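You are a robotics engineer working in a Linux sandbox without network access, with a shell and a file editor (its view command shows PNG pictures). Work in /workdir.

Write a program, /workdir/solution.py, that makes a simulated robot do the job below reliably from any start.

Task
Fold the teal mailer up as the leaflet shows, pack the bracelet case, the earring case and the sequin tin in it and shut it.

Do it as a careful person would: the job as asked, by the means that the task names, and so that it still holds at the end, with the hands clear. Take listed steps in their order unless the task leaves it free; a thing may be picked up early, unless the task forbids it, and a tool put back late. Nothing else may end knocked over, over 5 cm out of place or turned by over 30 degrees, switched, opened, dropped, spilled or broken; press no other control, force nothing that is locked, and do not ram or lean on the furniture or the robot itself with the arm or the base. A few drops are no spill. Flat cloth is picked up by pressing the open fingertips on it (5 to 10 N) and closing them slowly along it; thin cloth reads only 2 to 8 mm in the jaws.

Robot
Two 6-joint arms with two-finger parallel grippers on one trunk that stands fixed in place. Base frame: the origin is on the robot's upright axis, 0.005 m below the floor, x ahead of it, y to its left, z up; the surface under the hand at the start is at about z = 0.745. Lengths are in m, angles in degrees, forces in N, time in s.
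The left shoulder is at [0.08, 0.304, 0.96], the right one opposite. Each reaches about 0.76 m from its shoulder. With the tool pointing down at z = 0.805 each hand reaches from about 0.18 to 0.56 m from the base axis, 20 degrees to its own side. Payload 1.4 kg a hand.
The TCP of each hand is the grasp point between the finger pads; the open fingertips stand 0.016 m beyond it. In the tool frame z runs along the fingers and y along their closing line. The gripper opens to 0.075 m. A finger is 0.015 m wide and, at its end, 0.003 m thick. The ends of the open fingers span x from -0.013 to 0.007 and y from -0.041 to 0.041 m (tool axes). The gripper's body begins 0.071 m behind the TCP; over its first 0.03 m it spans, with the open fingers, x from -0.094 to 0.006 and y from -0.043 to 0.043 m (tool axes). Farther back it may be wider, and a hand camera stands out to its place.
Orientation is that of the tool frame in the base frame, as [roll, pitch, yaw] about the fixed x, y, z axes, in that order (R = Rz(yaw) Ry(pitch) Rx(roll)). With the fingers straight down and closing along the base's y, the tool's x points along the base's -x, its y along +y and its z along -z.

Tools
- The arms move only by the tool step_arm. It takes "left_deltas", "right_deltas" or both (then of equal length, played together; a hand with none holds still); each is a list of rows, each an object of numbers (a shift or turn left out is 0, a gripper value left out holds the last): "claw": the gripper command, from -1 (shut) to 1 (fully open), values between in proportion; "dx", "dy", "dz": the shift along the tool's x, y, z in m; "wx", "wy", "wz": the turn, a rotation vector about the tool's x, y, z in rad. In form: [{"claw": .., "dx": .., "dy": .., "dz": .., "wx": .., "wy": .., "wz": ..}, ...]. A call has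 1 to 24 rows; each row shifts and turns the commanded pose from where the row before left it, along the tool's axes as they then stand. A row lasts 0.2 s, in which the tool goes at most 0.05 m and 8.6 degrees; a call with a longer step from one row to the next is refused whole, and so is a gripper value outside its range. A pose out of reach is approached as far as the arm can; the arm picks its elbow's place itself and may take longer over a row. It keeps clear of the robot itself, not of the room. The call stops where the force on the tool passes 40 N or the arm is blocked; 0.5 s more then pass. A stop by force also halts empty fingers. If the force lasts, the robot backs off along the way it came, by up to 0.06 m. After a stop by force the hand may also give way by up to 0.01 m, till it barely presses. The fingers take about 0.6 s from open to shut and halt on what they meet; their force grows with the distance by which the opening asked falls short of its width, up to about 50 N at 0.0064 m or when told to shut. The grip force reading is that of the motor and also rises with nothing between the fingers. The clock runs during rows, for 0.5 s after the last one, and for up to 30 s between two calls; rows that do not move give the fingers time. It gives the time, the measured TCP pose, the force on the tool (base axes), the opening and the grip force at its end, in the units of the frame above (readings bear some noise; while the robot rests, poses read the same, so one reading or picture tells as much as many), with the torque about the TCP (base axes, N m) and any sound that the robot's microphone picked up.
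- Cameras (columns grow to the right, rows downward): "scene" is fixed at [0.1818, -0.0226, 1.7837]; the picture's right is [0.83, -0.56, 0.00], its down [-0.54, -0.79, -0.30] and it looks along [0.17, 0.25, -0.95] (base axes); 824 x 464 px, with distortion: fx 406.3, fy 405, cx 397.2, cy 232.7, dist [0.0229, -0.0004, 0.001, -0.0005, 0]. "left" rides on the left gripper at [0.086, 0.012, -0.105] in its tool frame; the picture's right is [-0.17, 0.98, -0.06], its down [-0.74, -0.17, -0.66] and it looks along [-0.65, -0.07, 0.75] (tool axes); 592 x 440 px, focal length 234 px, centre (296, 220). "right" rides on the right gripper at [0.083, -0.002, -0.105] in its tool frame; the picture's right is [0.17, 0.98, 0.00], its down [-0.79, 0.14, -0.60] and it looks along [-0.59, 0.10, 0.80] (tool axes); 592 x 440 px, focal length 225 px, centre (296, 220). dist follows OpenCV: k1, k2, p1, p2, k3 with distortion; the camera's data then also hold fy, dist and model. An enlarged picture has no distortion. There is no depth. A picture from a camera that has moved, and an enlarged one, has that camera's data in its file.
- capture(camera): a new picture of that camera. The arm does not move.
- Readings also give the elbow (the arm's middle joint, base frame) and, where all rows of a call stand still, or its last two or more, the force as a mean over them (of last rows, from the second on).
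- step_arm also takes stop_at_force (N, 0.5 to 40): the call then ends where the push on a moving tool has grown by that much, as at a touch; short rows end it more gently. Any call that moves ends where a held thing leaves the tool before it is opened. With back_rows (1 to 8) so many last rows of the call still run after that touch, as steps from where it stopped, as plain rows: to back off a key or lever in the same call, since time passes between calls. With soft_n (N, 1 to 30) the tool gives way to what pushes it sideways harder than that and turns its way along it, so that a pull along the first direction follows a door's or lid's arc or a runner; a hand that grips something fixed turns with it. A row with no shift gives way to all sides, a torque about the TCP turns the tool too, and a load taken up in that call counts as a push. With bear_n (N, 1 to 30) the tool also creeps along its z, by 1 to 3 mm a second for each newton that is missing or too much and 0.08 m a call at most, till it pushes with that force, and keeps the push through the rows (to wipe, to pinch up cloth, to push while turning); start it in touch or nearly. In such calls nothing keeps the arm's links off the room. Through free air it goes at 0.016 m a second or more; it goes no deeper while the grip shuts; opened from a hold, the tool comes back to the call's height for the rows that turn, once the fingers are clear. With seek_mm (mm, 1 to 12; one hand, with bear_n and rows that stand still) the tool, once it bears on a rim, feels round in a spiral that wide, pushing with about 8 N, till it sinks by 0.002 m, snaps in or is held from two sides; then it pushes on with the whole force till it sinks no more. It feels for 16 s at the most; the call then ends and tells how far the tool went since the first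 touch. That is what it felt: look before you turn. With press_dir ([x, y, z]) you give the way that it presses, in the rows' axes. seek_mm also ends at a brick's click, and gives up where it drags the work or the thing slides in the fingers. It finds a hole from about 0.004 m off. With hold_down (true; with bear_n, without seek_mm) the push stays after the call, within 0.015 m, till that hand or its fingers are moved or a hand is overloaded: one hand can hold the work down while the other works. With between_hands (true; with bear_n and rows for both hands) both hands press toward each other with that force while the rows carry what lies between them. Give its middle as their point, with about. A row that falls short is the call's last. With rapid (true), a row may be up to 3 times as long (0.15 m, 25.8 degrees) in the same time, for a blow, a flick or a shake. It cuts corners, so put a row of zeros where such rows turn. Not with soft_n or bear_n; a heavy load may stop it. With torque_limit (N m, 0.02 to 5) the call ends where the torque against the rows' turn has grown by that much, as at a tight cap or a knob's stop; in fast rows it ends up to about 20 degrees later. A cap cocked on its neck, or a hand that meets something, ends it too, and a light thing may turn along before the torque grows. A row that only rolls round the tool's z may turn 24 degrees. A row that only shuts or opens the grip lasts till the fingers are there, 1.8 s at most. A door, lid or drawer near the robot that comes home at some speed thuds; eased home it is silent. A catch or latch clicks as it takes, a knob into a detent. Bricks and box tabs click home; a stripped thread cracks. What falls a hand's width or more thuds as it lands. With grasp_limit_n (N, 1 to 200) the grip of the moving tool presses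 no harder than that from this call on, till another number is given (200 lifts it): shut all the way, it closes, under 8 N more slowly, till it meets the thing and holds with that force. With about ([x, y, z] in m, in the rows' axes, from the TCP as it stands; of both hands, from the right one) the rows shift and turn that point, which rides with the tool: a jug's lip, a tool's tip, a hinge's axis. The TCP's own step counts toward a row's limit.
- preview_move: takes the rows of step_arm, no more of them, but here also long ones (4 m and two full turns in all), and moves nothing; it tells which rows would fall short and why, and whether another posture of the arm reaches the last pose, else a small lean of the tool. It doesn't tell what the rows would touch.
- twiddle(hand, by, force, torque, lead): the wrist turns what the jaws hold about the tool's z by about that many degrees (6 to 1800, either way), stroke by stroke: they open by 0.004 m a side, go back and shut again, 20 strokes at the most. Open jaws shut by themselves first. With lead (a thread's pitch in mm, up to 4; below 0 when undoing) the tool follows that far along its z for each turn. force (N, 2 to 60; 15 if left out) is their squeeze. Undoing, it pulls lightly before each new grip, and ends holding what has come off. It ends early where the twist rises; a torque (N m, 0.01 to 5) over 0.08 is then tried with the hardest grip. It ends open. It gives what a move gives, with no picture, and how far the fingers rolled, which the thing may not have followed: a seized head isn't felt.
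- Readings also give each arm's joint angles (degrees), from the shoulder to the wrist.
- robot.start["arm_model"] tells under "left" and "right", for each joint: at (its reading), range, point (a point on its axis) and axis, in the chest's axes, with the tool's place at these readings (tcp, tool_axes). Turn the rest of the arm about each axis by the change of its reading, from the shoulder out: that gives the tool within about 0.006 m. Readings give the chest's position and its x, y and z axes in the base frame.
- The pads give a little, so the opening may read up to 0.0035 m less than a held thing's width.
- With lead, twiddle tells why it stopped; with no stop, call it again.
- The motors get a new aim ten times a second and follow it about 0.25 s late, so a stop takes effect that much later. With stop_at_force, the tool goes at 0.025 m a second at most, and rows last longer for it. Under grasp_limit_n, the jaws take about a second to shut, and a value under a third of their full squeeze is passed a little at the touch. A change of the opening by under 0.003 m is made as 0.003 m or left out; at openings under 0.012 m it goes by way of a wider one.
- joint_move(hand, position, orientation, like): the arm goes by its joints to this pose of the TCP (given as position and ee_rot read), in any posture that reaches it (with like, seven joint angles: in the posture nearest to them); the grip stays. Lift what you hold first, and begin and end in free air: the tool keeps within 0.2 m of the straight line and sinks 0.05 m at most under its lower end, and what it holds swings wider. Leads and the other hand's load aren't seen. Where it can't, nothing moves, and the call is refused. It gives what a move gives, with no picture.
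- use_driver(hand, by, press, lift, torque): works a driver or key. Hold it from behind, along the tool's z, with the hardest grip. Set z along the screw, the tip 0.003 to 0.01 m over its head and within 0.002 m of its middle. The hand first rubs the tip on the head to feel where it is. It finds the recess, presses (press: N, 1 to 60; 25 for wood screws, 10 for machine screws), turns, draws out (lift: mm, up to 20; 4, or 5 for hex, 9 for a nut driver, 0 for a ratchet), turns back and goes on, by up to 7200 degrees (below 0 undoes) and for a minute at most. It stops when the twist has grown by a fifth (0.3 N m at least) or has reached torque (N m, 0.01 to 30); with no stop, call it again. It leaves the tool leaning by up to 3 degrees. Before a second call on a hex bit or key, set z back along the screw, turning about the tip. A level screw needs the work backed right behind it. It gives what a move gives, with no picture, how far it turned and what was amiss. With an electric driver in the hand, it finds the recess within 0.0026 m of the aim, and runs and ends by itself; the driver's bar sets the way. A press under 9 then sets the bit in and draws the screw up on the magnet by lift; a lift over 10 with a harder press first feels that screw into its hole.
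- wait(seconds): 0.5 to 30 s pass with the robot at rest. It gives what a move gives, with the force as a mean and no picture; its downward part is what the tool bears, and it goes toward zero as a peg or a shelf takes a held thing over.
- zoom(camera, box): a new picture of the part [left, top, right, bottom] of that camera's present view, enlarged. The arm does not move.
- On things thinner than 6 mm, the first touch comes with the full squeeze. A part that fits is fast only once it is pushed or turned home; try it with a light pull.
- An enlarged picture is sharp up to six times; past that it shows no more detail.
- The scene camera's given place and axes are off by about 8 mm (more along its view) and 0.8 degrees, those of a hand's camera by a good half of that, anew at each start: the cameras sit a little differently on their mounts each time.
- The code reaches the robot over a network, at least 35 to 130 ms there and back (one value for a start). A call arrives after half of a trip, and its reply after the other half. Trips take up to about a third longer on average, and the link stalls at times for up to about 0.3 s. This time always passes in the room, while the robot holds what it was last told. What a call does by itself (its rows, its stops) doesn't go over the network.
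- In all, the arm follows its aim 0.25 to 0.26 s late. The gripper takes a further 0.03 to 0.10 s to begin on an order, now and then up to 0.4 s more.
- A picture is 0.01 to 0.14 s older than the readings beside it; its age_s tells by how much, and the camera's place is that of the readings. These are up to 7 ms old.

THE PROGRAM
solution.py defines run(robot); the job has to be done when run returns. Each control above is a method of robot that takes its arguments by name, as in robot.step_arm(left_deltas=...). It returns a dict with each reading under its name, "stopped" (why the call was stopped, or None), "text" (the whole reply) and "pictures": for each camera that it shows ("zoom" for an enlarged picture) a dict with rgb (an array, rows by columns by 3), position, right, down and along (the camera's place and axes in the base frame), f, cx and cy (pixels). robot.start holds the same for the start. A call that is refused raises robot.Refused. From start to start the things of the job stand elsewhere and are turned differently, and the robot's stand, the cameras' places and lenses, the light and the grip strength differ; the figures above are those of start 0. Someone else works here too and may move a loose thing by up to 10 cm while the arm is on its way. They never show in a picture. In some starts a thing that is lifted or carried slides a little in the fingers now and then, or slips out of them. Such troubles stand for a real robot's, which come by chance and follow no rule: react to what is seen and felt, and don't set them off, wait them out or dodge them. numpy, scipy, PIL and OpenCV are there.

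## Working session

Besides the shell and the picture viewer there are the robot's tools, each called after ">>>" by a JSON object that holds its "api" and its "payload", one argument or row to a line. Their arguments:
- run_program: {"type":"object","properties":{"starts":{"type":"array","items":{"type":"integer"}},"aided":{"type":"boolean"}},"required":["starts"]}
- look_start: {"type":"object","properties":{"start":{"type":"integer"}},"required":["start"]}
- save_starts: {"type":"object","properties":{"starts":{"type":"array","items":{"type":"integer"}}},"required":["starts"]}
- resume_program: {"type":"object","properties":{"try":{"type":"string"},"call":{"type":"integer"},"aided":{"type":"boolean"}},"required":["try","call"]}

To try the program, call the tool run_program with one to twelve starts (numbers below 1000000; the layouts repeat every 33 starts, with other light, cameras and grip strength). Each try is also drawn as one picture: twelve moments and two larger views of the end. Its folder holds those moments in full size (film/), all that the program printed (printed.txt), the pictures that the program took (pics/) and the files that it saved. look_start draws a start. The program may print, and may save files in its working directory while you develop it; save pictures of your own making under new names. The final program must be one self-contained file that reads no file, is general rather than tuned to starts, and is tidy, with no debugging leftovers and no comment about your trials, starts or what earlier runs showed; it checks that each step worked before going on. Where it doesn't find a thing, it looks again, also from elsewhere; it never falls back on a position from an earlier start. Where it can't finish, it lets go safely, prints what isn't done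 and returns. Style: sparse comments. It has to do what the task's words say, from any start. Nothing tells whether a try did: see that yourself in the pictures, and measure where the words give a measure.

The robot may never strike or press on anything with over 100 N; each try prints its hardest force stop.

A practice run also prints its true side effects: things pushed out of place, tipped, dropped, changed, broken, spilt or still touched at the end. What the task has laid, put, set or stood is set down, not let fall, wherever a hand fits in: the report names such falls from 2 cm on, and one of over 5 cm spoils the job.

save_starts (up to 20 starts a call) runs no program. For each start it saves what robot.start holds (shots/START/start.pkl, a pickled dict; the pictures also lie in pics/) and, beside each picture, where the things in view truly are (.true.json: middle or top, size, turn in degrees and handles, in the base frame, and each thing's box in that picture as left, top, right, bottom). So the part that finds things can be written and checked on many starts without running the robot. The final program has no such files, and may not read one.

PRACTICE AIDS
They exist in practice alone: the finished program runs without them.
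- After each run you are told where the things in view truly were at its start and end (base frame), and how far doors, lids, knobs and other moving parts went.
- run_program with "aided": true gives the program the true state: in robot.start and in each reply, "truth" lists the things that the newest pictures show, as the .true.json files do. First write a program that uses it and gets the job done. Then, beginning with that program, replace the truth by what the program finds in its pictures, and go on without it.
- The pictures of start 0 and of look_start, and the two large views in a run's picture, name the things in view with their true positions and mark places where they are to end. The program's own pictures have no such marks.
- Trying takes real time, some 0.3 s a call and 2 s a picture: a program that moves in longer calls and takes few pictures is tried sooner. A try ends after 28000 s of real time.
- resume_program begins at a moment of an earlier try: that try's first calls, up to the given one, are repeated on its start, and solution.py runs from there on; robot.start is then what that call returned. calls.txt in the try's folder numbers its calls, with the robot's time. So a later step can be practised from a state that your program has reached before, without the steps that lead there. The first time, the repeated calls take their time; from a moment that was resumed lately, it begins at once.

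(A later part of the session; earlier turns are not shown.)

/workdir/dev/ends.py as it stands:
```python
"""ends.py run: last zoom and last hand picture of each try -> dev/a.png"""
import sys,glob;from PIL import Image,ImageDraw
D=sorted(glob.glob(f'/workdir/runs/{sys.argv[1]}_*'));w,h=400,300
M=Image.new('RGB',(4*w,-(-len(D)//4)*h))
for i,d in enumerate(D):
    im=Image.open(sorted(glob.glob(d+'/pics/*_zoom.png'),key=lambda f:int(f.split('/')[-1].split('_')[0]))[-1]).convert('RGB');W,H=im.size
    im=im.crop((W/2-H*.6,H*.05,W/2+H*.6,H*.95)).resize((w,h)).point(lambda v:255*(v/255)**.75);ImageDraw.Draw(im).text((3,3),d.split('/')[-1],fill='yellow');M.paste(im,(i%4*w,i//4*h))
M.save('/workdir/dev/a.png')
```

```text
start 345: the program ran to its end; ended at 1323 s after 718 calls; force stops 0; side effects: none; picture: runs/142_start345/film.png
truly, at the start (base frame, m): teal mailer middle [0.419, 0.093, 0.743], turned -77.0 degrees; bracelet case middle [0.52, -0.243, 0.759], turned -143.0 degrees; teal mailer inside top [0.423, 0.094, 0.744], turned -77.0 degrees; earring case middle [0.39, -0.217, 0.759], turned -28.0 degrees; sequin tin middle [0.308, -0.218, 0.759], turned 143.0 degrees; teal mailer front wall middle [0.329, 0.073, 0.743], turned to 0.0 degrees (shut 90.0, open 0.0); teal mailer left front ear middle [0.303, 0.193, 0.743], turned to -0.0 degrees (shut 90.0, open 0.0); order board middle [0.428, -0.231, 0.746], turned -96.0 degrees; teal mailer right front ear middle [0.357, -0.046, 0.743], turned to -0.0 degrees (shut 90.0, open 0.0); teal mailer left outer wall middle [0.391, 0.22, 0.743], turned to 0.0 degrees (shut 90.0, open 0.0); teal mailer left wall top middle [0.383, 0.254, 0.743], turned to 0.0 degrees (shut 90.0, open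 0.0); teal mailer right outer wall middle [0.448, -0.033, 0.743], turned to 0.0 degrees (shut 90.0, open 0.0); teal mailer back wall middle [0.51, 0.114, 0.743], turned to -0.0 degrees (shut 90.0, open 0.0); teal mailer right inner wall middle [0.463, -0.101, 0.743], turned to 0.0 degrees (shut 90.0, open 0.0); teal mailer left inner wall middle [0.376, 0.288, 0.743], turned to 0.0 degrees (shut 90.0, open 0.0); teal mailer right wall top middle [0.455, -0.067, 0.743], turned to 0.0 degrees (shut 90.0, open 0.0)
truly, at the end (base frame, m): teal mailer middle [0.402, 0.083, 0.743], turned -92.0 degrees; order board middle [0.428, -0.231, 0.746], turned -96.0 degrees; teal mailer right wall top middle [0.398, -0.012, 0.806], turned to 89.4 degrees (shut 90.0, open 0.0); teal mailer right front ear middle [0.364, -0.01, 0.773], turned to 89.5 degrees (shut 90.0, open 0.0); teal mailer right outer wall middle [0.398, -0.015, 0.774], turned to 89.6 degrees (shut 90.0, open 0.0); teal mailer left wall top middle [0.406, 0.178, 0.806], turned to 89.4 degrees (shut 90.0, open 0.0); teal mailer right inner wall middle [0.398, -0.008, 0.775], turned to 90.0 degrees (shut 90.0, open 0.0); teal mailer left front ear middle [0.372, 0.18, 0.773], turned to 89.5 degrees (shut 90.0, open 0.0); teal mailer right lid wing middle [0.399, -0.002, 0.78], turned to 93.2 degrees (shut 90.0, open 0.0); teal mailer left outer wall middle [0.406, 0.182, 0.774], turned to 89.6 degrees (shut 90.0, open 0.0)
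truly, parts that move: teal mailer front wall turns from 90 (shut) to 0 (open) degrees: 0 at the start, 0 to 149.2 on the way, 89.2 at the end; teal mailer left front ear turns from 90 (shut) to 0 (open) degrees: -0 at the start, -29.6 to 154.4 on the way, 89.5 at the end; teal mailer right front ear turns from 90 (shut) to 0 (open) degrees: -0 at the start, -29.6 to 151.8 on the way, 89.5 at the end; teal mailer left outer wall turns from 90 (shut) to 0 (open) degrees: 0 at the start, -0.1 to 90.4 on the way, 89.6 at the end; teal mailer left wall top turns from 90 (shut) to 0 (open) degrees: 0 at the start, -0.7 to 104 on the way, 89.4 at the end; teal mailer right outer wall turns from 90 (shut) to 0 (open) degrees: 0 at the start, -0.1 to 90.5 on the way, 89.6 at the end; teal mailer back wall turns from 90 (shut) to 0 (open) degrees: -0 at the start, -0.1 to 158.8 on the way, 91.2 at the end; teal mailer right inner wall turns from 90 (shut) to 0 (open) degrees: 0 at the start, -3.1 to 110.8 on the way, 90 at the end
The mailer is packed and shut.

start 346: the program ran to its end; ended at 1435 s after 767 calls; force stops 0; side effects: none; picture: runs/142_start346/film.png
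truly, at the start (base frame, m): teal mailer middle [0.466, -0.009, 0.738], turned -64.0 degrees; bracelet case middle [0.431, -0.294, 0.754], turned -158.0 degrees; teal mailer inside top [0.469, -0.007, 0.74], turned -64.0 degrees; earring case middle [0.534, -0.333, 0.754], turned -127.0 degrees; sequin tin middle [0.576, -0.418, 0.754], turned 130.0 degrees; teal mailer left front ear middle [0.33, 0.061, 0.738], turned to -0.0 degrees (shut 90.0, open 0.0); teal mailer front wall middle [0.382, -0.049, 0.738], turned to 0.0 degrees (shut 90.0, open 0.0); teal mailer left outer wall middle [0.409, 0.108, 0.738], turned to 0.0 degrees (shut 90.0, open 0.0); teal mailer left wall top middle [0.393, 0.14, 0.738], turned to 0.0 degrees (shut 90.0, open 0.0); teal mailer left inner wall middle [0.378, 0.17, 0.738], turned to 0.0 degrees (shut 90.0, open 0.0); teal mailer right front ear middle [0.437, -0.159, 0.738], turned to -0.0 degrees (shut 90.0, open 0.0); order board middle [0.499, -0.336, 0.741], turned 58.0 degrees; teal mailer left back ear middle [0.494, 0.142, 0.738], turned to 0.0 degrees (shut 90.0, open 0.0); teal mailer back wall middle [0.549, 0.032, 0.738], turned to -0.0 degrees (shut 90.0, open 0.0); teal mailer right outer wall middle [0.523, -0.125, 0.738], turned to 0.0 degrees (shut 90.0, open 0.0); teal mailer right wall top middle [0.538, -0.157, 0.738], turned to 0.0 degrees (shut 90.0, open 0.0)
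truly, at the end (base frame, m): order board middle [0.499, -0.336, 0.741], turned 58.0 degrees; teal mailer left wall top middle [0.418, 0.202, 0.801], turned to 89.2 degrees (shut 90.0, open 0.0); teal mailer left front ear middle [0.384, 0.203, 0.769], turned to 89.5 degrees (shut 90.0, open 0.0); teal mailer left outer wall middle [0.418, 0.205, 0.77], turned to 89.6 degrees (shut 90.0, open 0.0); teal mailer left inner wall middle [0.418, 0.198, 0.77], turned to 90.2 degrees (shut 90.0, open 0.0); teal mailer left lid wing middle [0.418, 0.194, 0.775], turned to 90.7 degrees (shut 90.0, open 0.0)
truly, parts that move: teal mailer left front ear turns from 90 (shut) to 0 (open) degrees: -0 at the start, -47.5 to 152.9 on the way, 89.5 at the end; teal mailer front wall turns from 90 (shut) to 0 (open) degrees: 0 at the start, 0 to 154.1 on the way, 89.2 at the end; teal mailer left outer wall turns from 90 (shut) to 0 (open) degrees: 0 at the start, -0.1 to 90.4 on the way, 89.6 at the end; teal mailer left wall top turns from 90 (shut) to 0 (open) degrees: 0 at the start, -0.5 to 96.8 on the way, 89.2 at the end; teal mailer left inner wall turns from 90 (shut) to 0 (open) degrees: 0 at the start, -1.3 to 111.2 on the way, 90.2 at the end; teal mailer right front ear turns from 90 (shut) to 0 (open) degrees: -0 at the start, -47.5 to 155.8 on the way, 89.5 at the end; teal mailer left back ear turns from 90 (shut) to 0 (open) degrees: 0 at the start, -55.9 to 155.1 on the way, 89.6 at the end; teal mailer back wall turns from 90 (shut) to 0 (open) degrees: -0 at the start, -0 to 154.5 on the way, 91.2 at the end
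The mailer is packed and shut.

start 347: the program ran to its end; ended at 1583 s after 833 calls; force stops 0; side effects: none; picture: runs/142_start347/film.png
truly, at the start (base frame, m): teal mailer middle [0.414, -0.06, 0.736], turned -80.0 degrees; bracelet case middle [0.499, -0.391, 0.753], turned -80.0 degrees; teal mailer inside top [0.418, -0.059, 0.738], turned -80.0 degrees; earring case middle [0.404, -0.334, 0.753], turned -128.0 degrees; sequin tin middle [0.359, -0.278, 0.753], turned 18.0 degrees; teal mailer front wall middle [0.323, -0.076, 0.736], turned to 0.0 degrees (shut 90.0, open 0.0); teal mailer left front ear middle [0.303, 0.045, 0.736], turned to 0.0 degrees (shut 90.0, open 0.0); teal mailer left outer wall middle [0.392, 0.068, 0.736], turned to -0.0 degrees (shut 90.0, open 0.0); teal mailer left wall top middle [0.386, 0.102, 0.736], turned to -0.0 degrees (shut 90.0, open 0.0); teal mailer right front ear middle [0.345, -0.196, 0.736], turned to 0.0 degrees (shut 90.0, open 0.0); teal mailer left inner wall middle [0.38, 0.136, 0.736], turned to -0.0 degrees (shut 90.0, open 0.0); order board middle [0.443, -0.354, 0.74], turned -125.0 degrees; teal mailer right inner wall middle [0.448, -0.256, 0.736], turned to -0.0 degrees (shut 90.0, open 0.0); teal mailer right outer wall middle [0.436, -0.188, 0.736], turned to 0.0 degrees (shut 90.0, open 0.0); teal mailer left back ear middle [0.484, 0.076, 0.736], turned to -0.0 degrees (shut 90.0, open 0.0); teal mailer back wall middle [0.506, -0.044, 0.736], turned to -0.0 degrees (shut 90.0, open 0.0)
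truly, at the end (base frame, m): order board middle [0.451, -0.324, 0.739], turned -132.0 degrees
truly, parts that move: teal mailer front wall turns from 90 (shut) to 0 (open) degrees: 0 at the start, 0 to 152.3 on the way, 89.2 at the end; teal mailer left front ear turns from 90 (shut) to 0 (open) degrees: 0 at the start, -41.1 to 155.3 on the way, 89.5 at the end; teal mailer left outer wall turns from 90 (shut) to 0 (open) degrees: -0 at the start, -0.1 to 90.4 on the way, 89.6 at the end; teal mailer left wall top turns from 90 (shut) to 0 (open) degrees: -0 at the start, -0.1 to 99.8 on the way, 89.3 at the end; teal mailer right front ear turns from 90 (shut) to 0 (open) degrees: 0 at the start, -41.1 to 154.1 on the way, 89.5 at the end; teal mailer left inner wall turns from 90 (shut) to 0 (open) degrees: -0 at the start, -2.2 to 110.5 on the way, 90 at the end; teal mailer right inner wall turns from 90 (shut) to 0 (open) degrees: -0 at the start, -0.1 to 111 on the way, 89.9 at the end; teal mailer right outer wall turns from 90 (shut) to 0 (open) degrees: 0 at the start, 0 to 90.4 on the way, 89.6 at the end
The mailer is packed and shut.

start 348: the program ran to its end; ended at 1461 s after 789 calls; force stops 0; side effects: none; picture: runs/142_start348/film.png
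truly, at the start (base frame, m): teal mailer middle [0.359, 0.254, 0.745], turned -87.0 degrees; bracelet case middle [0.411, -0.125, 0.761], turned 160.0 degrees; teal mailer inside top [0.363, 0.254, 0.747], turned -87.0 degrees; earring case middle [0.518, -0.143, 0.761], turned -153.0 degrees; sequin tin middle [0.594, -0.106, 0.761], turned 9.0 degrees; teal mailer front wall middle [0.266, 0.25, 0.745], turned to 0.0 degrees (shut 90.0, open 0.0); teal mailer right outer wall middle [0.365, 0.124, 0.745], turned to 0.0 degrees (shut 90.0, open 0.0); teal mailer right front ear middle [0.273, 0.127, 0.745], turned to -0.0 degrees (shut 90.0, open 0.0); teal mailer back wall middle [0.452, 0.258, 0.745], turned to -0.0 degrees (shut 90.0, open 0.0); teal mailer right wall top middle [0.366, 0.089, 0.745], turned to 0.0 degrees (shut 90.0, open 0.0); teal mailer right back ear middle [0.456, 0.136, 0.745], turned to 0.0 degrees (shut 90.0, open 0.0); teal mailer right inner wall middle [0.368, 0.055, 0.745], turned to 0.0 degrees (shut 90.0, open 0.0); teal mailer left outer wall middle [0.353, 0.384, 0.745], turned to 0.0 degrees (shut 90.0, open 0.0); teal mailer left front ear middle [0.261, 0.372, 0.745], turned to -0.0 degrees (shut 90.0, open 0.0); teal mailer left back ear middle [0.445, 0.38, 0.745], turned to 0.0 degrees (shut 90.0, open 0.0); teal mailer left wall top middle [0.351, 0.419, 0.745], turned to 0.0 degrees (shut 90.0, open 0.0)
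truly, at the end (base frame, m): teal mailer middle [0.394, 0.097, 0.745], turned -86.0 degrees; order board middle [0.485, -0.131, 0.748], turned 90.0 degrees; teal mailer right wall top middle [0.402, 0.002, 0.808], turned to 90.5 degrees (shut 90.0, open 0.0); teal mailer right front ear middle [0.367, 0.0, 0.776], turned to 89.5 degrees (shut 90.0, open 0.0); polishing cloth middle [0.54, 0.762, 0.761], its own corners [[0.585, 0.842, 0.744], [0.533, 0.845, 0.751], [0.525, 0.666, 0.744], [0.623, 0.756, 0.757]], 29% lying open; teal mailer right outer wall middle [0.402, -0.001, 0.777], turned to 89.6 degrees (shut 90.0, open 0.0); teal mailer right inner wall middle [0.401, 0.006, 0.777], turned to 88.9 degrees (shut 90.0, open 0.0); teal mailer right lid wing middle [0.401, 0.012, 0.783], turned to 93.4 degrees (shut 90.0, open 0.0); teal mailer left wall top middle [0.387, 0.192, 0.808], turned to 90.1 degrees (shut 90.0, open 0.0); teal mailer left front ear middle [0.353, 0.189, 0.776], turned to 89.5 degrees (shut 90.0, open 0.0); teal mailer left outer wall middle [0.387, 0.195, 0.777], turned to 89.6 degrees (shut 90.0, open 0.0); teal mailer left inner wall middle [0.387, 0.188, 0.777], turned to 89.3 degrees (shut 90.0, open 0.0); teal mailer left lid wing middle [0.388, 0.183, 0.783], turned to 90.8 degrees (shut 90.0, open 0.0)
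truly, parts that move: teal mailer front wall turns from 90 (shut) to 0 (open) degrees: 0 at the start, 0 to 153.6 on the way, 89.2 at the end; teal mailer right outer wall turns from 90 (shut) to 0 (open) degrees: 0 at the start, 0 to 90.5 on the way, 89.6 at the end; teal mailer right front ear turns from 90 (shut) to 0 (open) degrees: -0 at the start, -45.9 to 154.2 on the way, 89.5 at the end; teal mailer back wall turns from 90 (shut) to 0 (open) degrees: -0 at the start, -0.3 to 158.2 on the way, 91.2 at the end; teal mailer right wall top turns from 90 (shut) to 0 (open) degrees: 0 at the start, -1.4 to 100.4 on the way, 90.5 at the end; teal mailer right back ear turns from 90 (shut) to 0 (open) degrees: 0 at the start, -68.4 to 156.4 on the way, 89.5 at the end; teal mailer right inner wall turns from 90 (shut) to 0 (open) degrees: 0 at the start, -0.5 to 110.4 on the way, 88.9 at the end; teal mailer left outer wall turns from 90 (shut) to 0 (open) degrees: 0 at the start, -0.1 to 90.5 on the way, 89.6 at the end
The mailer is packed and shut.

start 349: the program ran to its end; ended at 1605 s after 851 calls; force stops 0; side effects: none; picture: runs/142_start349/film.png
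truly, at the start (base frame, m): teal mailer middle [0.329, 0.141, 0.735], turned -123.0 degrees; bracelet case middle [0.511, -0.141, 0.751], turned 4.0 degrees; teal mailer inside top [0.333, 0.138, 0.736], turned -123.0 degrees; earring case middle [0.403, -0.164, 0.751], turned -33.0 degrees; sequin tin middle [0.325, -0.138, 0.751], turned 105.0 degrees; teal mailer front wall middle [0.252, 0.191, 0.735], turned to 0.0 degrees (shut 90.0, open 0.0); teal mailer right front ear middle [0.186, 0.088, 0.735], turned to -0.0 degrees (shut 90.0, open 0.0); teal mailer back wall middle [0.407, 0.09, 0.735], turned to -0.0 degrees (shut 90.0, open 0.0); teal mailer right outer wall middle [0.258, 0.032, 0.735], turned to 0.0 degrees (shut 90.0, open 0.0); teal mailer left front ear middle [0.319, 0.293, 0.735], turned to -0.0 degrees (shut 90.0, open 0.0); teal mailer left outer wall middle [0.4, 0.249, 0.735], turned to 0.0 degrees (shut 90.0, open 0.0); teal mailer right wall top middle [0.239, 0.002, 0.735], turned to 0.0 degrees (shut 90.0, open 0.0); teal mailer left wall top middle [0.419, 0.279, 0.735], turned to 0.0 degrees (shut 90.0, open 0.0); teal mailer right back ear middle [0.339, -0.012, 0.735], turned to 0.0 degrees (shut 90.0, open 0.0); teal mailer left back ear middle [0.473, 0.193, 0.735], turned to 0.0 degrees (shut 90.0, open 0.0); teal mailer right inner wall middle [0.221, -0.026, 0.735], turned to 0.0 degrees (shut 90.0, open 0.0)
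truly, at the end (base frame, m): teal mailer middle [0.402, 0.08, 0.735], turned -84.0 degrees; order board middle [0.422, -0.15, 0.738], turned -89.0 degrees; polishing cloth middle [0.484, 0.749, 0.751], its own corners [[0.53, 0.829, 0.734], [0.478, 0.833, 0.741], [0.468, 0.654, 0.734], [0.567, 0.742, 0.746]], 29% lying open; teal mailer right wall top middle [0.412, -0.015, 0.797], turned to 92.5 degrees (shut 90.0, open 0.0); teal mailer right front ear middle [0.377, -0.018, 0.765], turned to 89.5 degrees (shut 90.0, open 0.0); teal mailer right outer wall middle [0.412, -0.018, 0.766], turned to 89.6 degrees (shut 90.0, open 0.0); teal mailer right inner wall middle [0.411, -0.011, 0.766], turned to 86.8 degrees (shut 90.0, open 0.0); teal mailer right lid wing middle [0.411, -0.005, 0.772], turned to 95.7 degrees (shut 90.0, open 0.0); teal mailer front wall middle [0.341, 0.074, 0.766], turned to 89.2 degrees (shut 90.0, open 0.0); teal mailer tuck flap middle [0.344, 0.074, 0.765], turned to 88.6 degrees (shut 90.0, open 0.0); teal mailer lid middle [0.402, 0.08, 0.795], turned to 91.0 degrees (shut 90.0, open 0.0); teal mailer left wall top middle [0.393, 0.174, 0.798], turned to 89.4 degrees (shut 90.0, open 0.0)
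truly, parts that move: teal mailer front wall turns from 90 (shut) to 0 (open) degrees: 0 at the start, 0 to 150.6 on the way, 89.2 at the end; teal mailer right front ear turns from 90 (shut) to 0 (open) degrees: -0 at the start, -34.9 to 153.4 on the way, 89.5 at the end; teal mailer back wall turns from 90 (shut) to 0 (open) degrees: -0 at the start, -0.1 to 154.4 on the way, 91.2 at the end; teal mailer right outer wall turns from 90 (shut) to 0 (open) degrees: 0 at the start, 0 to 90.4 on the way, 89.6 at the end; teal mailer left front ear turns from 90 (shut) to 0 (open) degrees: -0 at the start, -34.9 to 156.2 on the way, 89.5 at the end; teal mailer left outer wall turns from 90 (shut) to 0 (open) degrees: 0 at the start, -0.1 to 90.5 on the way, 89.6 at the end; teal mailer right wall top turns from 90 (shut) to 0 (open) degrees: 0 at the start, -0.6 to 105 on the way, 92.5 at the end; teal mailer left wall top turns from 90 (shut) to 0 (open) degrees: 0 at the start, -0.6 to 104.6 on the way, 89.4 at the end
The mailer is packed and shut.

start 350: the program ran to its end; ended at 1445 s after 780 calls; force stops 0; side effects: none; picture: runs/142_start350/film.png
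truly, at the start (base frame, m): teal mailer middle [0.462, 0.245, 0.741], turned -101.0 degrees; bracelet case middle [0.347, -0.081, 0.757], turned 102.0 degrees; teal mailer inside top [0.466, 0.245, 0.743], turned -101.0 degrees; earring case middle [0.437, -0.071, 0.757], turned -99.0 degrees; sequin tin middle [0.544, -0.061, 0.757], turned -10.0 degrees; teal mailer front wall middle [0.371, 0.263, 0.741], turned to 0.0 degrees (shut 90.0, open 0.0); teal mailer right front ear middle [0.349, 0.143, 0.741], turned to -0.0 degrees (shut 90.0, open 0.0); teal mailer left front ear middle [0.396, 0.383, 0.741], turned to -0.0 degrees (shut 90.0, open 0.0); teal mailer right outer wall middle [0.437, 0.118, 0.741], turned to 0.0 degrees (shut 90.0, open 0.0); teal mailer right wall top middle [0.43, 0.084, 0.741], turned to 0.0 degrees (shut 90.0, open 0.0); teal mailer left outer wall middle [0.488, 0.373, 0.741], turned to 0.0 degrees (shut 90.0, open 0.0); teal mailer right inner wall middle [0.424, 0.05, 0.741], turned to 0.0 degrees (shut 90.0, open 0.0); teal mailer back wall middle [0.554, 0.227, 0.741], turned to -0.0 degrees (shut 90.0, open 0.0); teal mailer left wall top middle [0.495, 0.407, 0.741], turned to 0.0 degrees (shut 90.0, open 0.0); teal mailer right back ear middle [0.528, 0.107, 0.741], turned to 0.0 degrees (shut 90.0, open 0.0); teal mailer left inner wall middle [0.501, 0.441, 0.741], turned to 0.0 degrees (shut 90.0, open 0.0)
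truly, at the end (base frame, m): teal mailer middle [0.375, 0.111, 0.741], turned -69.0 degrees; order board middle [0.429, -0.068, 0.744], turned 100.0 degrees; teal mailer right front ear middle [0.377, 0.01, 0.772], turned to 89.5 degrees (shut 90.0, open 0.0); teal mailer right wall top middle [0.41, 0.022, 0.804], turned to 92.6 degrees (shut 90.0, open 0.0); teal mailer right outer wall middle [0.411, 0.019, 0.773], turned to 89.6 degrees (shut 90.0, open 0.0); teal mailer right inner wall middle [0.408, 0.025, 0.773], turned to 86.7 degrees (shut 90.0, open 0.0); teal mailer right lid wing middle [0.406, 0.031, 0.778], turned to 93.1 degrees (shut 90.0, open 0.0); teal mailer left wall top middle [0.341, 0.2, 0.804], turned to 90.1 degrees (shut 90.0, open 0.0); teal mailer left outer wall middle [0.34, 0.203, 0.773], turned to 89.6 degrees (shut 90.0, open 0.0); teal mailer front wall middle [0.318, 0.088, 0.772], turned to 89.2 degrees (shut 90.0, open 0.0); teal mailer tuck flap middle [0.32, 0.09, 0.771], turned to 88.6 degrees (shut 90.0, open 0.0); teal mailer left inner wall middle [0.343, 0.196, 0.773], turned to 89.2 degrees (shut 90.0, open 0.0); teal mailer left lid wing middle [0.345, 0.191, 0.778], turned to 93.2 degrees (shut 90.0, open 0.0); teal mailer left front ear middle [0.309, 0.187, 0.772], turned to 89.5 degrees (shut 90.0, open 0.0)
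truly, parts that move: teal mailer front wall turns from 90 (shut) to 0 (open) degrees: 0 at the start, 0 to 151.9 on the way, 89.2 at the end; teal mailer right front ear turns from 90 (shut) to 0 (open) degrees: -0 at the start, -40 to 152.9 on the way, 89.5 at the end; teal mailer left front ear turns from 90 (shut) to 0 (open) degrees: -0 at the start, -40 to 153.8 on the way, 89.5 at the end; teal mailer right outer wall turns from 90 (shut) to 0 (open) degrees: 0 at the start, 0 to 90.4 on the way, 89.6 at the end; teal mailer right wall top turns from 90 (shut) to 0 (open) degrees: 0 at the start, -1.2 to 105.9 on the way, 92.6 at the end; teal mailer left outer wall turns from 90 (shut) to 0 (open) degrees: 0 at the start, -0.1 to 90.4 on the way, 89.6 at the end; teal mailer right inner wall turns from 90 (shut) to 0 (open) degrees: 0 at the start, -3.6 to 110.3 on the way, 86.7 at the end; teal mailer back wall turns from 90 (shut) to 0 (open) degrees: -0 at the start, -0 to 160.2 on the way, 91.2 at the end
The mailer is packed and shut.

start 351: the program ran to its end; ended at 1591 s after 870 calls; force stops 0; side effects: none; picture: runs/142_start351/film.png
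truly, at the start (base frame, m): teal mailer middle [0.422, 0.095, 0.734], turned -71.0 degrees; bracelet case middle [0.437, -0.15, 0.751], turned -18.0 degrees; teal mailer inside top [0.426, 0.096, 0.736], turned -71.0 degrees; earring case middle [0.534, -0.124, 0.751], turned -117.0 degrees; sequin tin middle [0.621, -0.108, 0.751], turned -27.0 degrees; teal mailer left outer wall middle [0.381, 0.218, 0.734], turned to 0.0 degrees (shut 90.0, open 0.0); teal mailer left front ear middle [0.296, 0.182, 0.734], turned to 0.0 degrees (shut 90.0, open 0.0); teal mailer left wall top middle [0.369, 0.251, 0.734], turned to 0.0 degrees (shut 90.0, open 0.0); teal mailer left inner wall middle [0.359, 0.283, 0.734], turned to 0.0 degrees (shut 90.0, open 0.0); teal mailer right front ear middle [0.374, -0.051, 0.734], turned to -0.0 degrees (shut 90.0, open 0.0); teal mailer front wall middle [0.334, 0.065, 0.734], turned to 0.0 degrees (shut 90.0, open 0.0); teal mailer left back ear middle [0.47, 0.24, 0.734], turned to 0.0 degrees (shut 90.0, open 0.0); teal mailer right inner wall middle [0.485, -0.094, 0.734], turned to -0.0 degrees (shut 90.0, open 0.0); teal mailer right wall top middle [0.474, -0.062, 0.734], turned to -0.0 degrees (shut 90.0, open 0.0); order board middle [0.515, -0.137, 0.738], turned 99.0 degrees; teal mailer right outer wall middle [0.463, -0.029, 0.734], turned to 0.0 degrees (shut 90.0, open 0.0)
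truly, at the end (base frame, m): teal mailer middle [0.424, 0.11, 0.734], turned -82.0 degrees; polishing cloth middle [0.434, 0.756, 0.75], its own corners [[0.47, 0.841, 0.733], [0.418, 0.839, 0.74], [0.429, 0.66, 0.733], [0.517, 0.759, 0.746]], 29% lying open; order board middle [0.516, -0.133, 0.737], turned 98.0 degrees; teal mailer right wall top middle [0.437, 0.016, 0.797], turned to 93.2 degrees (shut 90.0, open 0.0); teal mailer right front ear middle [0.403, 0.011, 0.765], turned to 89.5 degrees (shut 90.0, open 0.0); teal mailer right outer wall middle [0.438, 0.013, 0.766], turned to 89.6 degrees (shut 90.0, open 0.0); teal mailer right inner wall middle [0.437, 0.02, 0.766], turned to 86.1 degrees (shut 90.0, open 0.0); teal mailer right lid wing middle [0.436, 0.025, 0.771], turned to 93.2 degrees (shut 90.0, open 0.0); teal mailer left wall top middle [0.41, 0.204, 0.797], turned to 89.9 degrees (shut 90.0, open 0.0); teal mailer left front ear middle [0.376, 0.199, 0.765], turned to 89.5 degrees (shut 90.0, open 0.0); teal mailer left outer wall middle [0.41, 0.208, 0.766], turned to 89.6 degrees (shut 90.0, open 0.0); teal mailer left inner wall middle [0.411, 0.201, 0.766], turned to 89.5 degrees (shut 90.0, open 0.0); teal mailer left lid wing middle [0.412, 0.193, 0.772], turned to 98.6 degrees (shut 90.0, open 0.0)
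truly, parts that move: teal mailer left outer wall turns from 90 (shut) to 0 (open) degrees: 0 at the start, -0.1 to 90.4 on the way, 89.6 at the end; teal mailer left front ear turns from 90 (shut) to 0 (open) degrees: 0 at the start, -31.1 to 152.1 on the way, 89.5 at the end; teal mailer left wall top turns from 90 (shut) to 0 (open) degrees: 0 at the start, -0.3 to 105.8 on the way, 89.9 at the end; teal mailer left inner wall turns from 90 (shut) to 0 (open) degrees: 0 at the start, -5.9 to 109 on the way, 89.5 at the end; teal mailer right front ear turns from 90 (shut) to 0 (open) degrees: -0 at the start, -31.1 to 155.9 on the way, 89.5 at the end; teal mailer front wall turns from 90 (shut) to 0 (open) degrees: 0 at the start, 0 to 149.8 on the way, 89.2 at the end; teal mailer left back ear turns from 90 (shut) to 0 (open) degrees: 0 at the start, -69.9 to 152.7 on the way, 89.6 at the end; teal mailer right inner wall turns from 90 (shut) to 0 (open) degrees: -0 at the start, -2.7 to 111.2 on the way, 86.1 at the end
While trying to pack the sequin tin: the sequin tin is not in the jaws.
The mailer is packed and shut.

start 352: the program ran to its end; ended at 1426 s after 770 calls; force stops 0; side effects: none; picture: runs/142_start352/film.png
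truly, at the start (base frame, m): teal mailer middle [0.428, 0.252, 0.741], turned -101.0 degrees; bracelet case middle [0.55, -0.058, 0.757], turned 6.0 degrees; teal mailer inside top [0.432, 0.252, 0.743], turned -101.0 degrees; earring case middle [0.449, -0.055, 0.757], turned 164.0 degrees; sequin tin middle [0.362, -0.089, 0.757], turned 165.0 degrees; teal mailer front wall middle [0.337, 0.269, 0.741], turned to 0.0 degrees (shut 90.0, open 0.0); teal mailer right front ear middle [0.316, 0.149, 0.741], turned to -0.0 degrees (shut 90.0, open 0.0); teal mailer right outer wall middle [0.404, 0.124, 0.741], turned to 0.0 degrees (shut 90.0, open 0.0); teal mailer right inner wall middle [0.392, 0.056, 0.741], turned to 0.0 degrees (shut 90.0, open 0.0); teal mailer right wall top middle [0.398, 0.09, 0.741], turned to 0.0 degrees (shut 90.0, open 0.0); teal mailer left front ear middle [0.36, 0.389, 0.741], turned to -0.0 degrees (shut 90.0, open 0.0); order board middle [0.484, -0.078, 0.744], turned -92.0 degrees; teal mailer back wall middle [0.52, 0.235, 0.741], turned to -0.0 degrees (shut 90.0, open 0.0); teal mailer left outer wall middle [0.452, 0.38, 0.741], turned to 0.0 degrees (shut 90.0, open 0.0); teal mailer right back ear middle [0.496, 0.115, 0.741], turned to 0.0 degrees (shut 90.0, open 0.0); teal mailer left wall top middle [0.458, 0.414, 0.741], turned to 0.0 degrees (shut 90.0, open 0.0)
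truly, at the end (base frame, m): teal mailer middle [0.352, 0.127, 0.741], turned -72.0 degrees; order board middle [0.484, -0.077, 0.744], turned -92.0 degrees; teal mailer left wall top middle [0.323, 0.218, 0.804], turned to 89.4 degrees (shut 90.0, open 0.0); teal mailer right wall top middle [0.381, 0.036, 0.804], turned to 90.6 degrees (shut 90.0, open 0.0); teal mailer left outer wall middle [0.322, 0.221, 0.773], turned to 89.6 degrees (shut 90.0, open 0.0); teal mailer left lid wing middle [0.326, 0.21, 0.779], turned to 89.8 degrees (shut 90.0, open 0.0); teal mailer right outer wall middle [0.382, 0.033, 0.773], turned to 89.6 degrees (shut 90.0, open 0.0); teal mailer right inner wall middle [0.38, 0.04, 0.773], turned to 88.7 degrees (shut 90.0, open 0.0); teal mailer right lid wing middle [0.379, 0.046, 0.779], turned to 93.6 degrees (shut 90.0, open 0.0)
truly, parts that move: teal mailer front wall turns from 90 (shut) to 0 (open) degrees: 0 at the start, 0 to 158.7 on the way, 89.2 at the end; teal mailer right front ear turns from 90 (shut) to 0 (open) degrees: -0 at the start, -62 to 153.4 on the way, 89.5 at the end; teal mailer right outer wall turns from 90 (shut) to 0 (open) degrees: 0 at the start, 0 to 90.4 on the way, 89.6 at the end; teal mailer right inner wall turns from 90 (shut) to 0 (open) degrees: 0 at the start, -5.5 to 111 on the way, 88.7 at the end; teal mailer right wall top turns from 90 (shut) to 0 (open) degrees: 0 at the start, -0.8 to 103.8 on the way, 90.6 at the end; teal mailer left front ear turns from 90 (shut) to 0 (open) degrees: -0 at the start, -62 to 154.2 on the way, 89.5 at the end; teal mailer back wall turns from 90 (shut) to 0 (open) degrees: -0 at the start, -0.2 to 158.2 on the way, 91.2 at the end; teal mailer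 left outer wall turns from 90 (shut) to 0 (open) degrees: 0 at the start, -0.1 to 90.5 on the way, 89.6 at the end
The mailer is packed and shut.

start 353: the program ran to its end; ended at 1642 s after 889 calls; force stops 0; side effects: none; picture: runs/142_start353/film.png
truly, at the start (base frame, m): teal mailer middle [0.469, 0.121, 0.746], turned -75.0 degrees; bracelet case middle [0.538, -0.29, 0.762], turned -44.0 degrees; teal mailer inside top [0.473, 0.122, 0.747], turned -75.0 degrees; earring case middle [0.416, -0.265, 0.762], turned 103.0 degrees; sequin tin middle [0.33, -0.278, 0.762], turned -166.0 degrees; teal mailer front wall middle [0.379, 0.098, 0.746], turned to 0.0 degrees (shut 90.0, open 0.0); teal mailer right front ear middle [0.411, -0.021, 0.746], turned to -0.0 degrees (shut 90.0, open 0.0); teal mailer left front ear middle [0.349, 0.216, 0.746], turned to -0.0 degrees (shut 90.0, open 0.0); order board middle [0.459, -0.277, 0.749], turned -100.0 degrees; teal mailer right outer wall middle [0.501, -0.005, 0.746], turned to 0.0 degrees (shut 90.0, open 0.0); teal mailer right wall top middle [0.51, -0.039, 0.746], turned to 0.0 degrees (shut 90.0, open 0.0); teal mailer left outer wall middle [0.436, 0.247, 0.746], turned to 0.0 degrees (shut 90.0, open 0.0); teal mailer right inner wall middle [0.519, -0.072, 0.746], turned to 0.0 degrees (shut 90.0, open 0.0); teal mailer left wall top middle [0.427, 0.281, 0.746], turned to 0.0 degrees (shut 90.0, open 0.0); teal mailer left inner wall middle [0.419, 0.314, 0.746], turned to 0.0 degrees (shut 90.0, open 0.0); teal mailer back wall middle [0.559, 0.144, 0.746], turned to -0.0 degrees (shut 90.0, open 0.0)
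truly, at the end (base frame, m): teal mailer middle [0.412, 0.079, 0.746], turned -77.0 degrees; order board middle [0.459, -0.277, 0.749], turned -100.0 degrees
truly, parts that move: teal mailer front wall turns from 90 (shut) to 0 (open) degrees: 0 at the start, 0 to 155.7 on the way, 89.2 at the end; teal mailer right front ear turns from 90 (shut) to 0 (open) degrees: -0 at the start, -52.5 to 154.1 on the way, 89.5 at the end; teal mailer left front ear turns from 90 (shut) to 0 (open) degrees: -0 at the start, -52.5 to 158.3 on the way, 89.5 at the end; teal mailer right outer wall turns from 90 (shut) to 0 (open) degrees: 0 at the start, 0 to 90.4 on the way, 89.6 at the end; teal mailer right wall top turns from 90 (shut) to 0 (open) degrees: 0 at the start, 0 to 107.3 on the way, 91 at the end; teal mailer left outer wall turns from 90 (shut) to 0 (open) degrees: 0 at the start, -0.1 to 90.4 on the way, 89.6 at the end; teal mailer right inner wall turns from 90 (shut) to 0 (open) degrees: 0 at the start, -4.8 to 111.2 on the way, 88.4 at the end; teal mailer left wall top turns from 90 (shut) to 0 (open) degrees: 0 at the start, -1.1 to 99.5 on the way, 89.1 at the end
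The mailer is packed and shut.
```

```bash
cd /workdir && python3 dev/ends.py 142
```

```text
(no output)
```

View /workdir/dev/a.png

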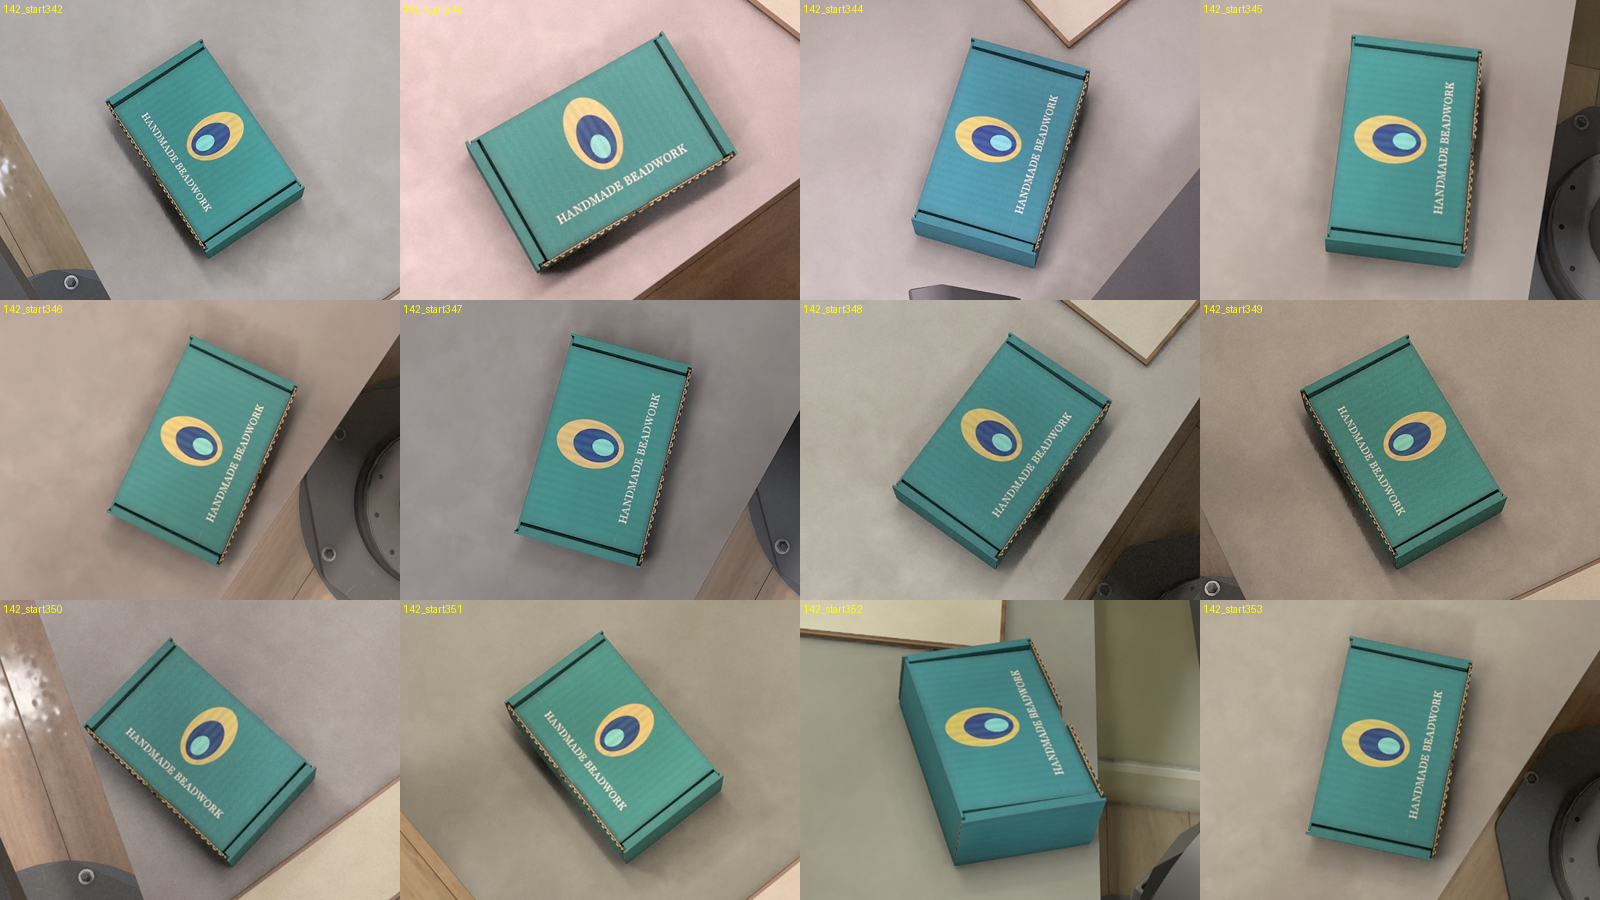

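```bash
cd /workdir && cmp solution.py final.py && echo same; ls runs/142_start347 runs/142_start347/film; ls runs/142_start347/pics | wc -l; cat runs/142_start347/printed.txt | tail; cat dev/mm.py; cat dev/ends.py
```

```text
same
runs/142_start347:
calls.txt
film
film.png
pics
printed.txt
solution.py

runs/142_start347/film:
00_0s.png
01_38s.png
02_86s.png
03_144s.png
04_235s.png
05_381s.png
06_598s.png
07_784s.png
08_970s.png
09_1136s.png
10_1305s.png
11_1583s.png
430
The mailer is packed and shut.
"""mm.py run cols width names... -> dev/a.png"""
import sys;from PIL import Image,ImageDraw
d=f'/workdir/runs/{sys.argv[1]}/pics/';c=int(sys.argv[2]);w=int(sys.argv[3]);N=sys.argv[4:];h=w*3//4
M=Image.new('RGB',(c*w,-(-len(N)//c)*h))
for i,n in enumerate(N):
    im=Image.open(d+n+'.png').convert('RGB');im.thumbnail((w,h));im=im.point(lambda v:255*(v/255)**.75);ImageDraw.Draw(im).text((3,3),n,fill='yellow');M.paste(im,(i%c*w,i//c*h))
M.save('/workdir/dev/a.png')
"""ends.py run: last zoom and last hand picture of each try -> dev/a.png"""
import sys,glob;from PIL import Image,ImageDraw
D=sorted(glob.glob(f'/workdir/runs/{sys.argv[1]}_*'));w,h=400,300
M=Image.new('RGB',(4*w,-(-len(D)//4)*h))
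for i,d in enumerate(D):
    im=Image.open(sorted(glob.glob(d+'/pics/*_zoom.png'),key=lambda f:int(f.split('/')[-1].split('_')[0]))[-1]).convert('RGB');W,H=im.size
    im=im.crop((W/2-H*.6,H*.05,W/2+H*.6,H*.95)).resize((w,h)).point(lambda v:255*(v/255)**.75);ImageDraw.Draw(im).text((3,3),d.split('/')[-1],fill='yellow');M.paste(im,(i%4*w,i//4*h))
M.save('/workdir/dev/a.png')
```

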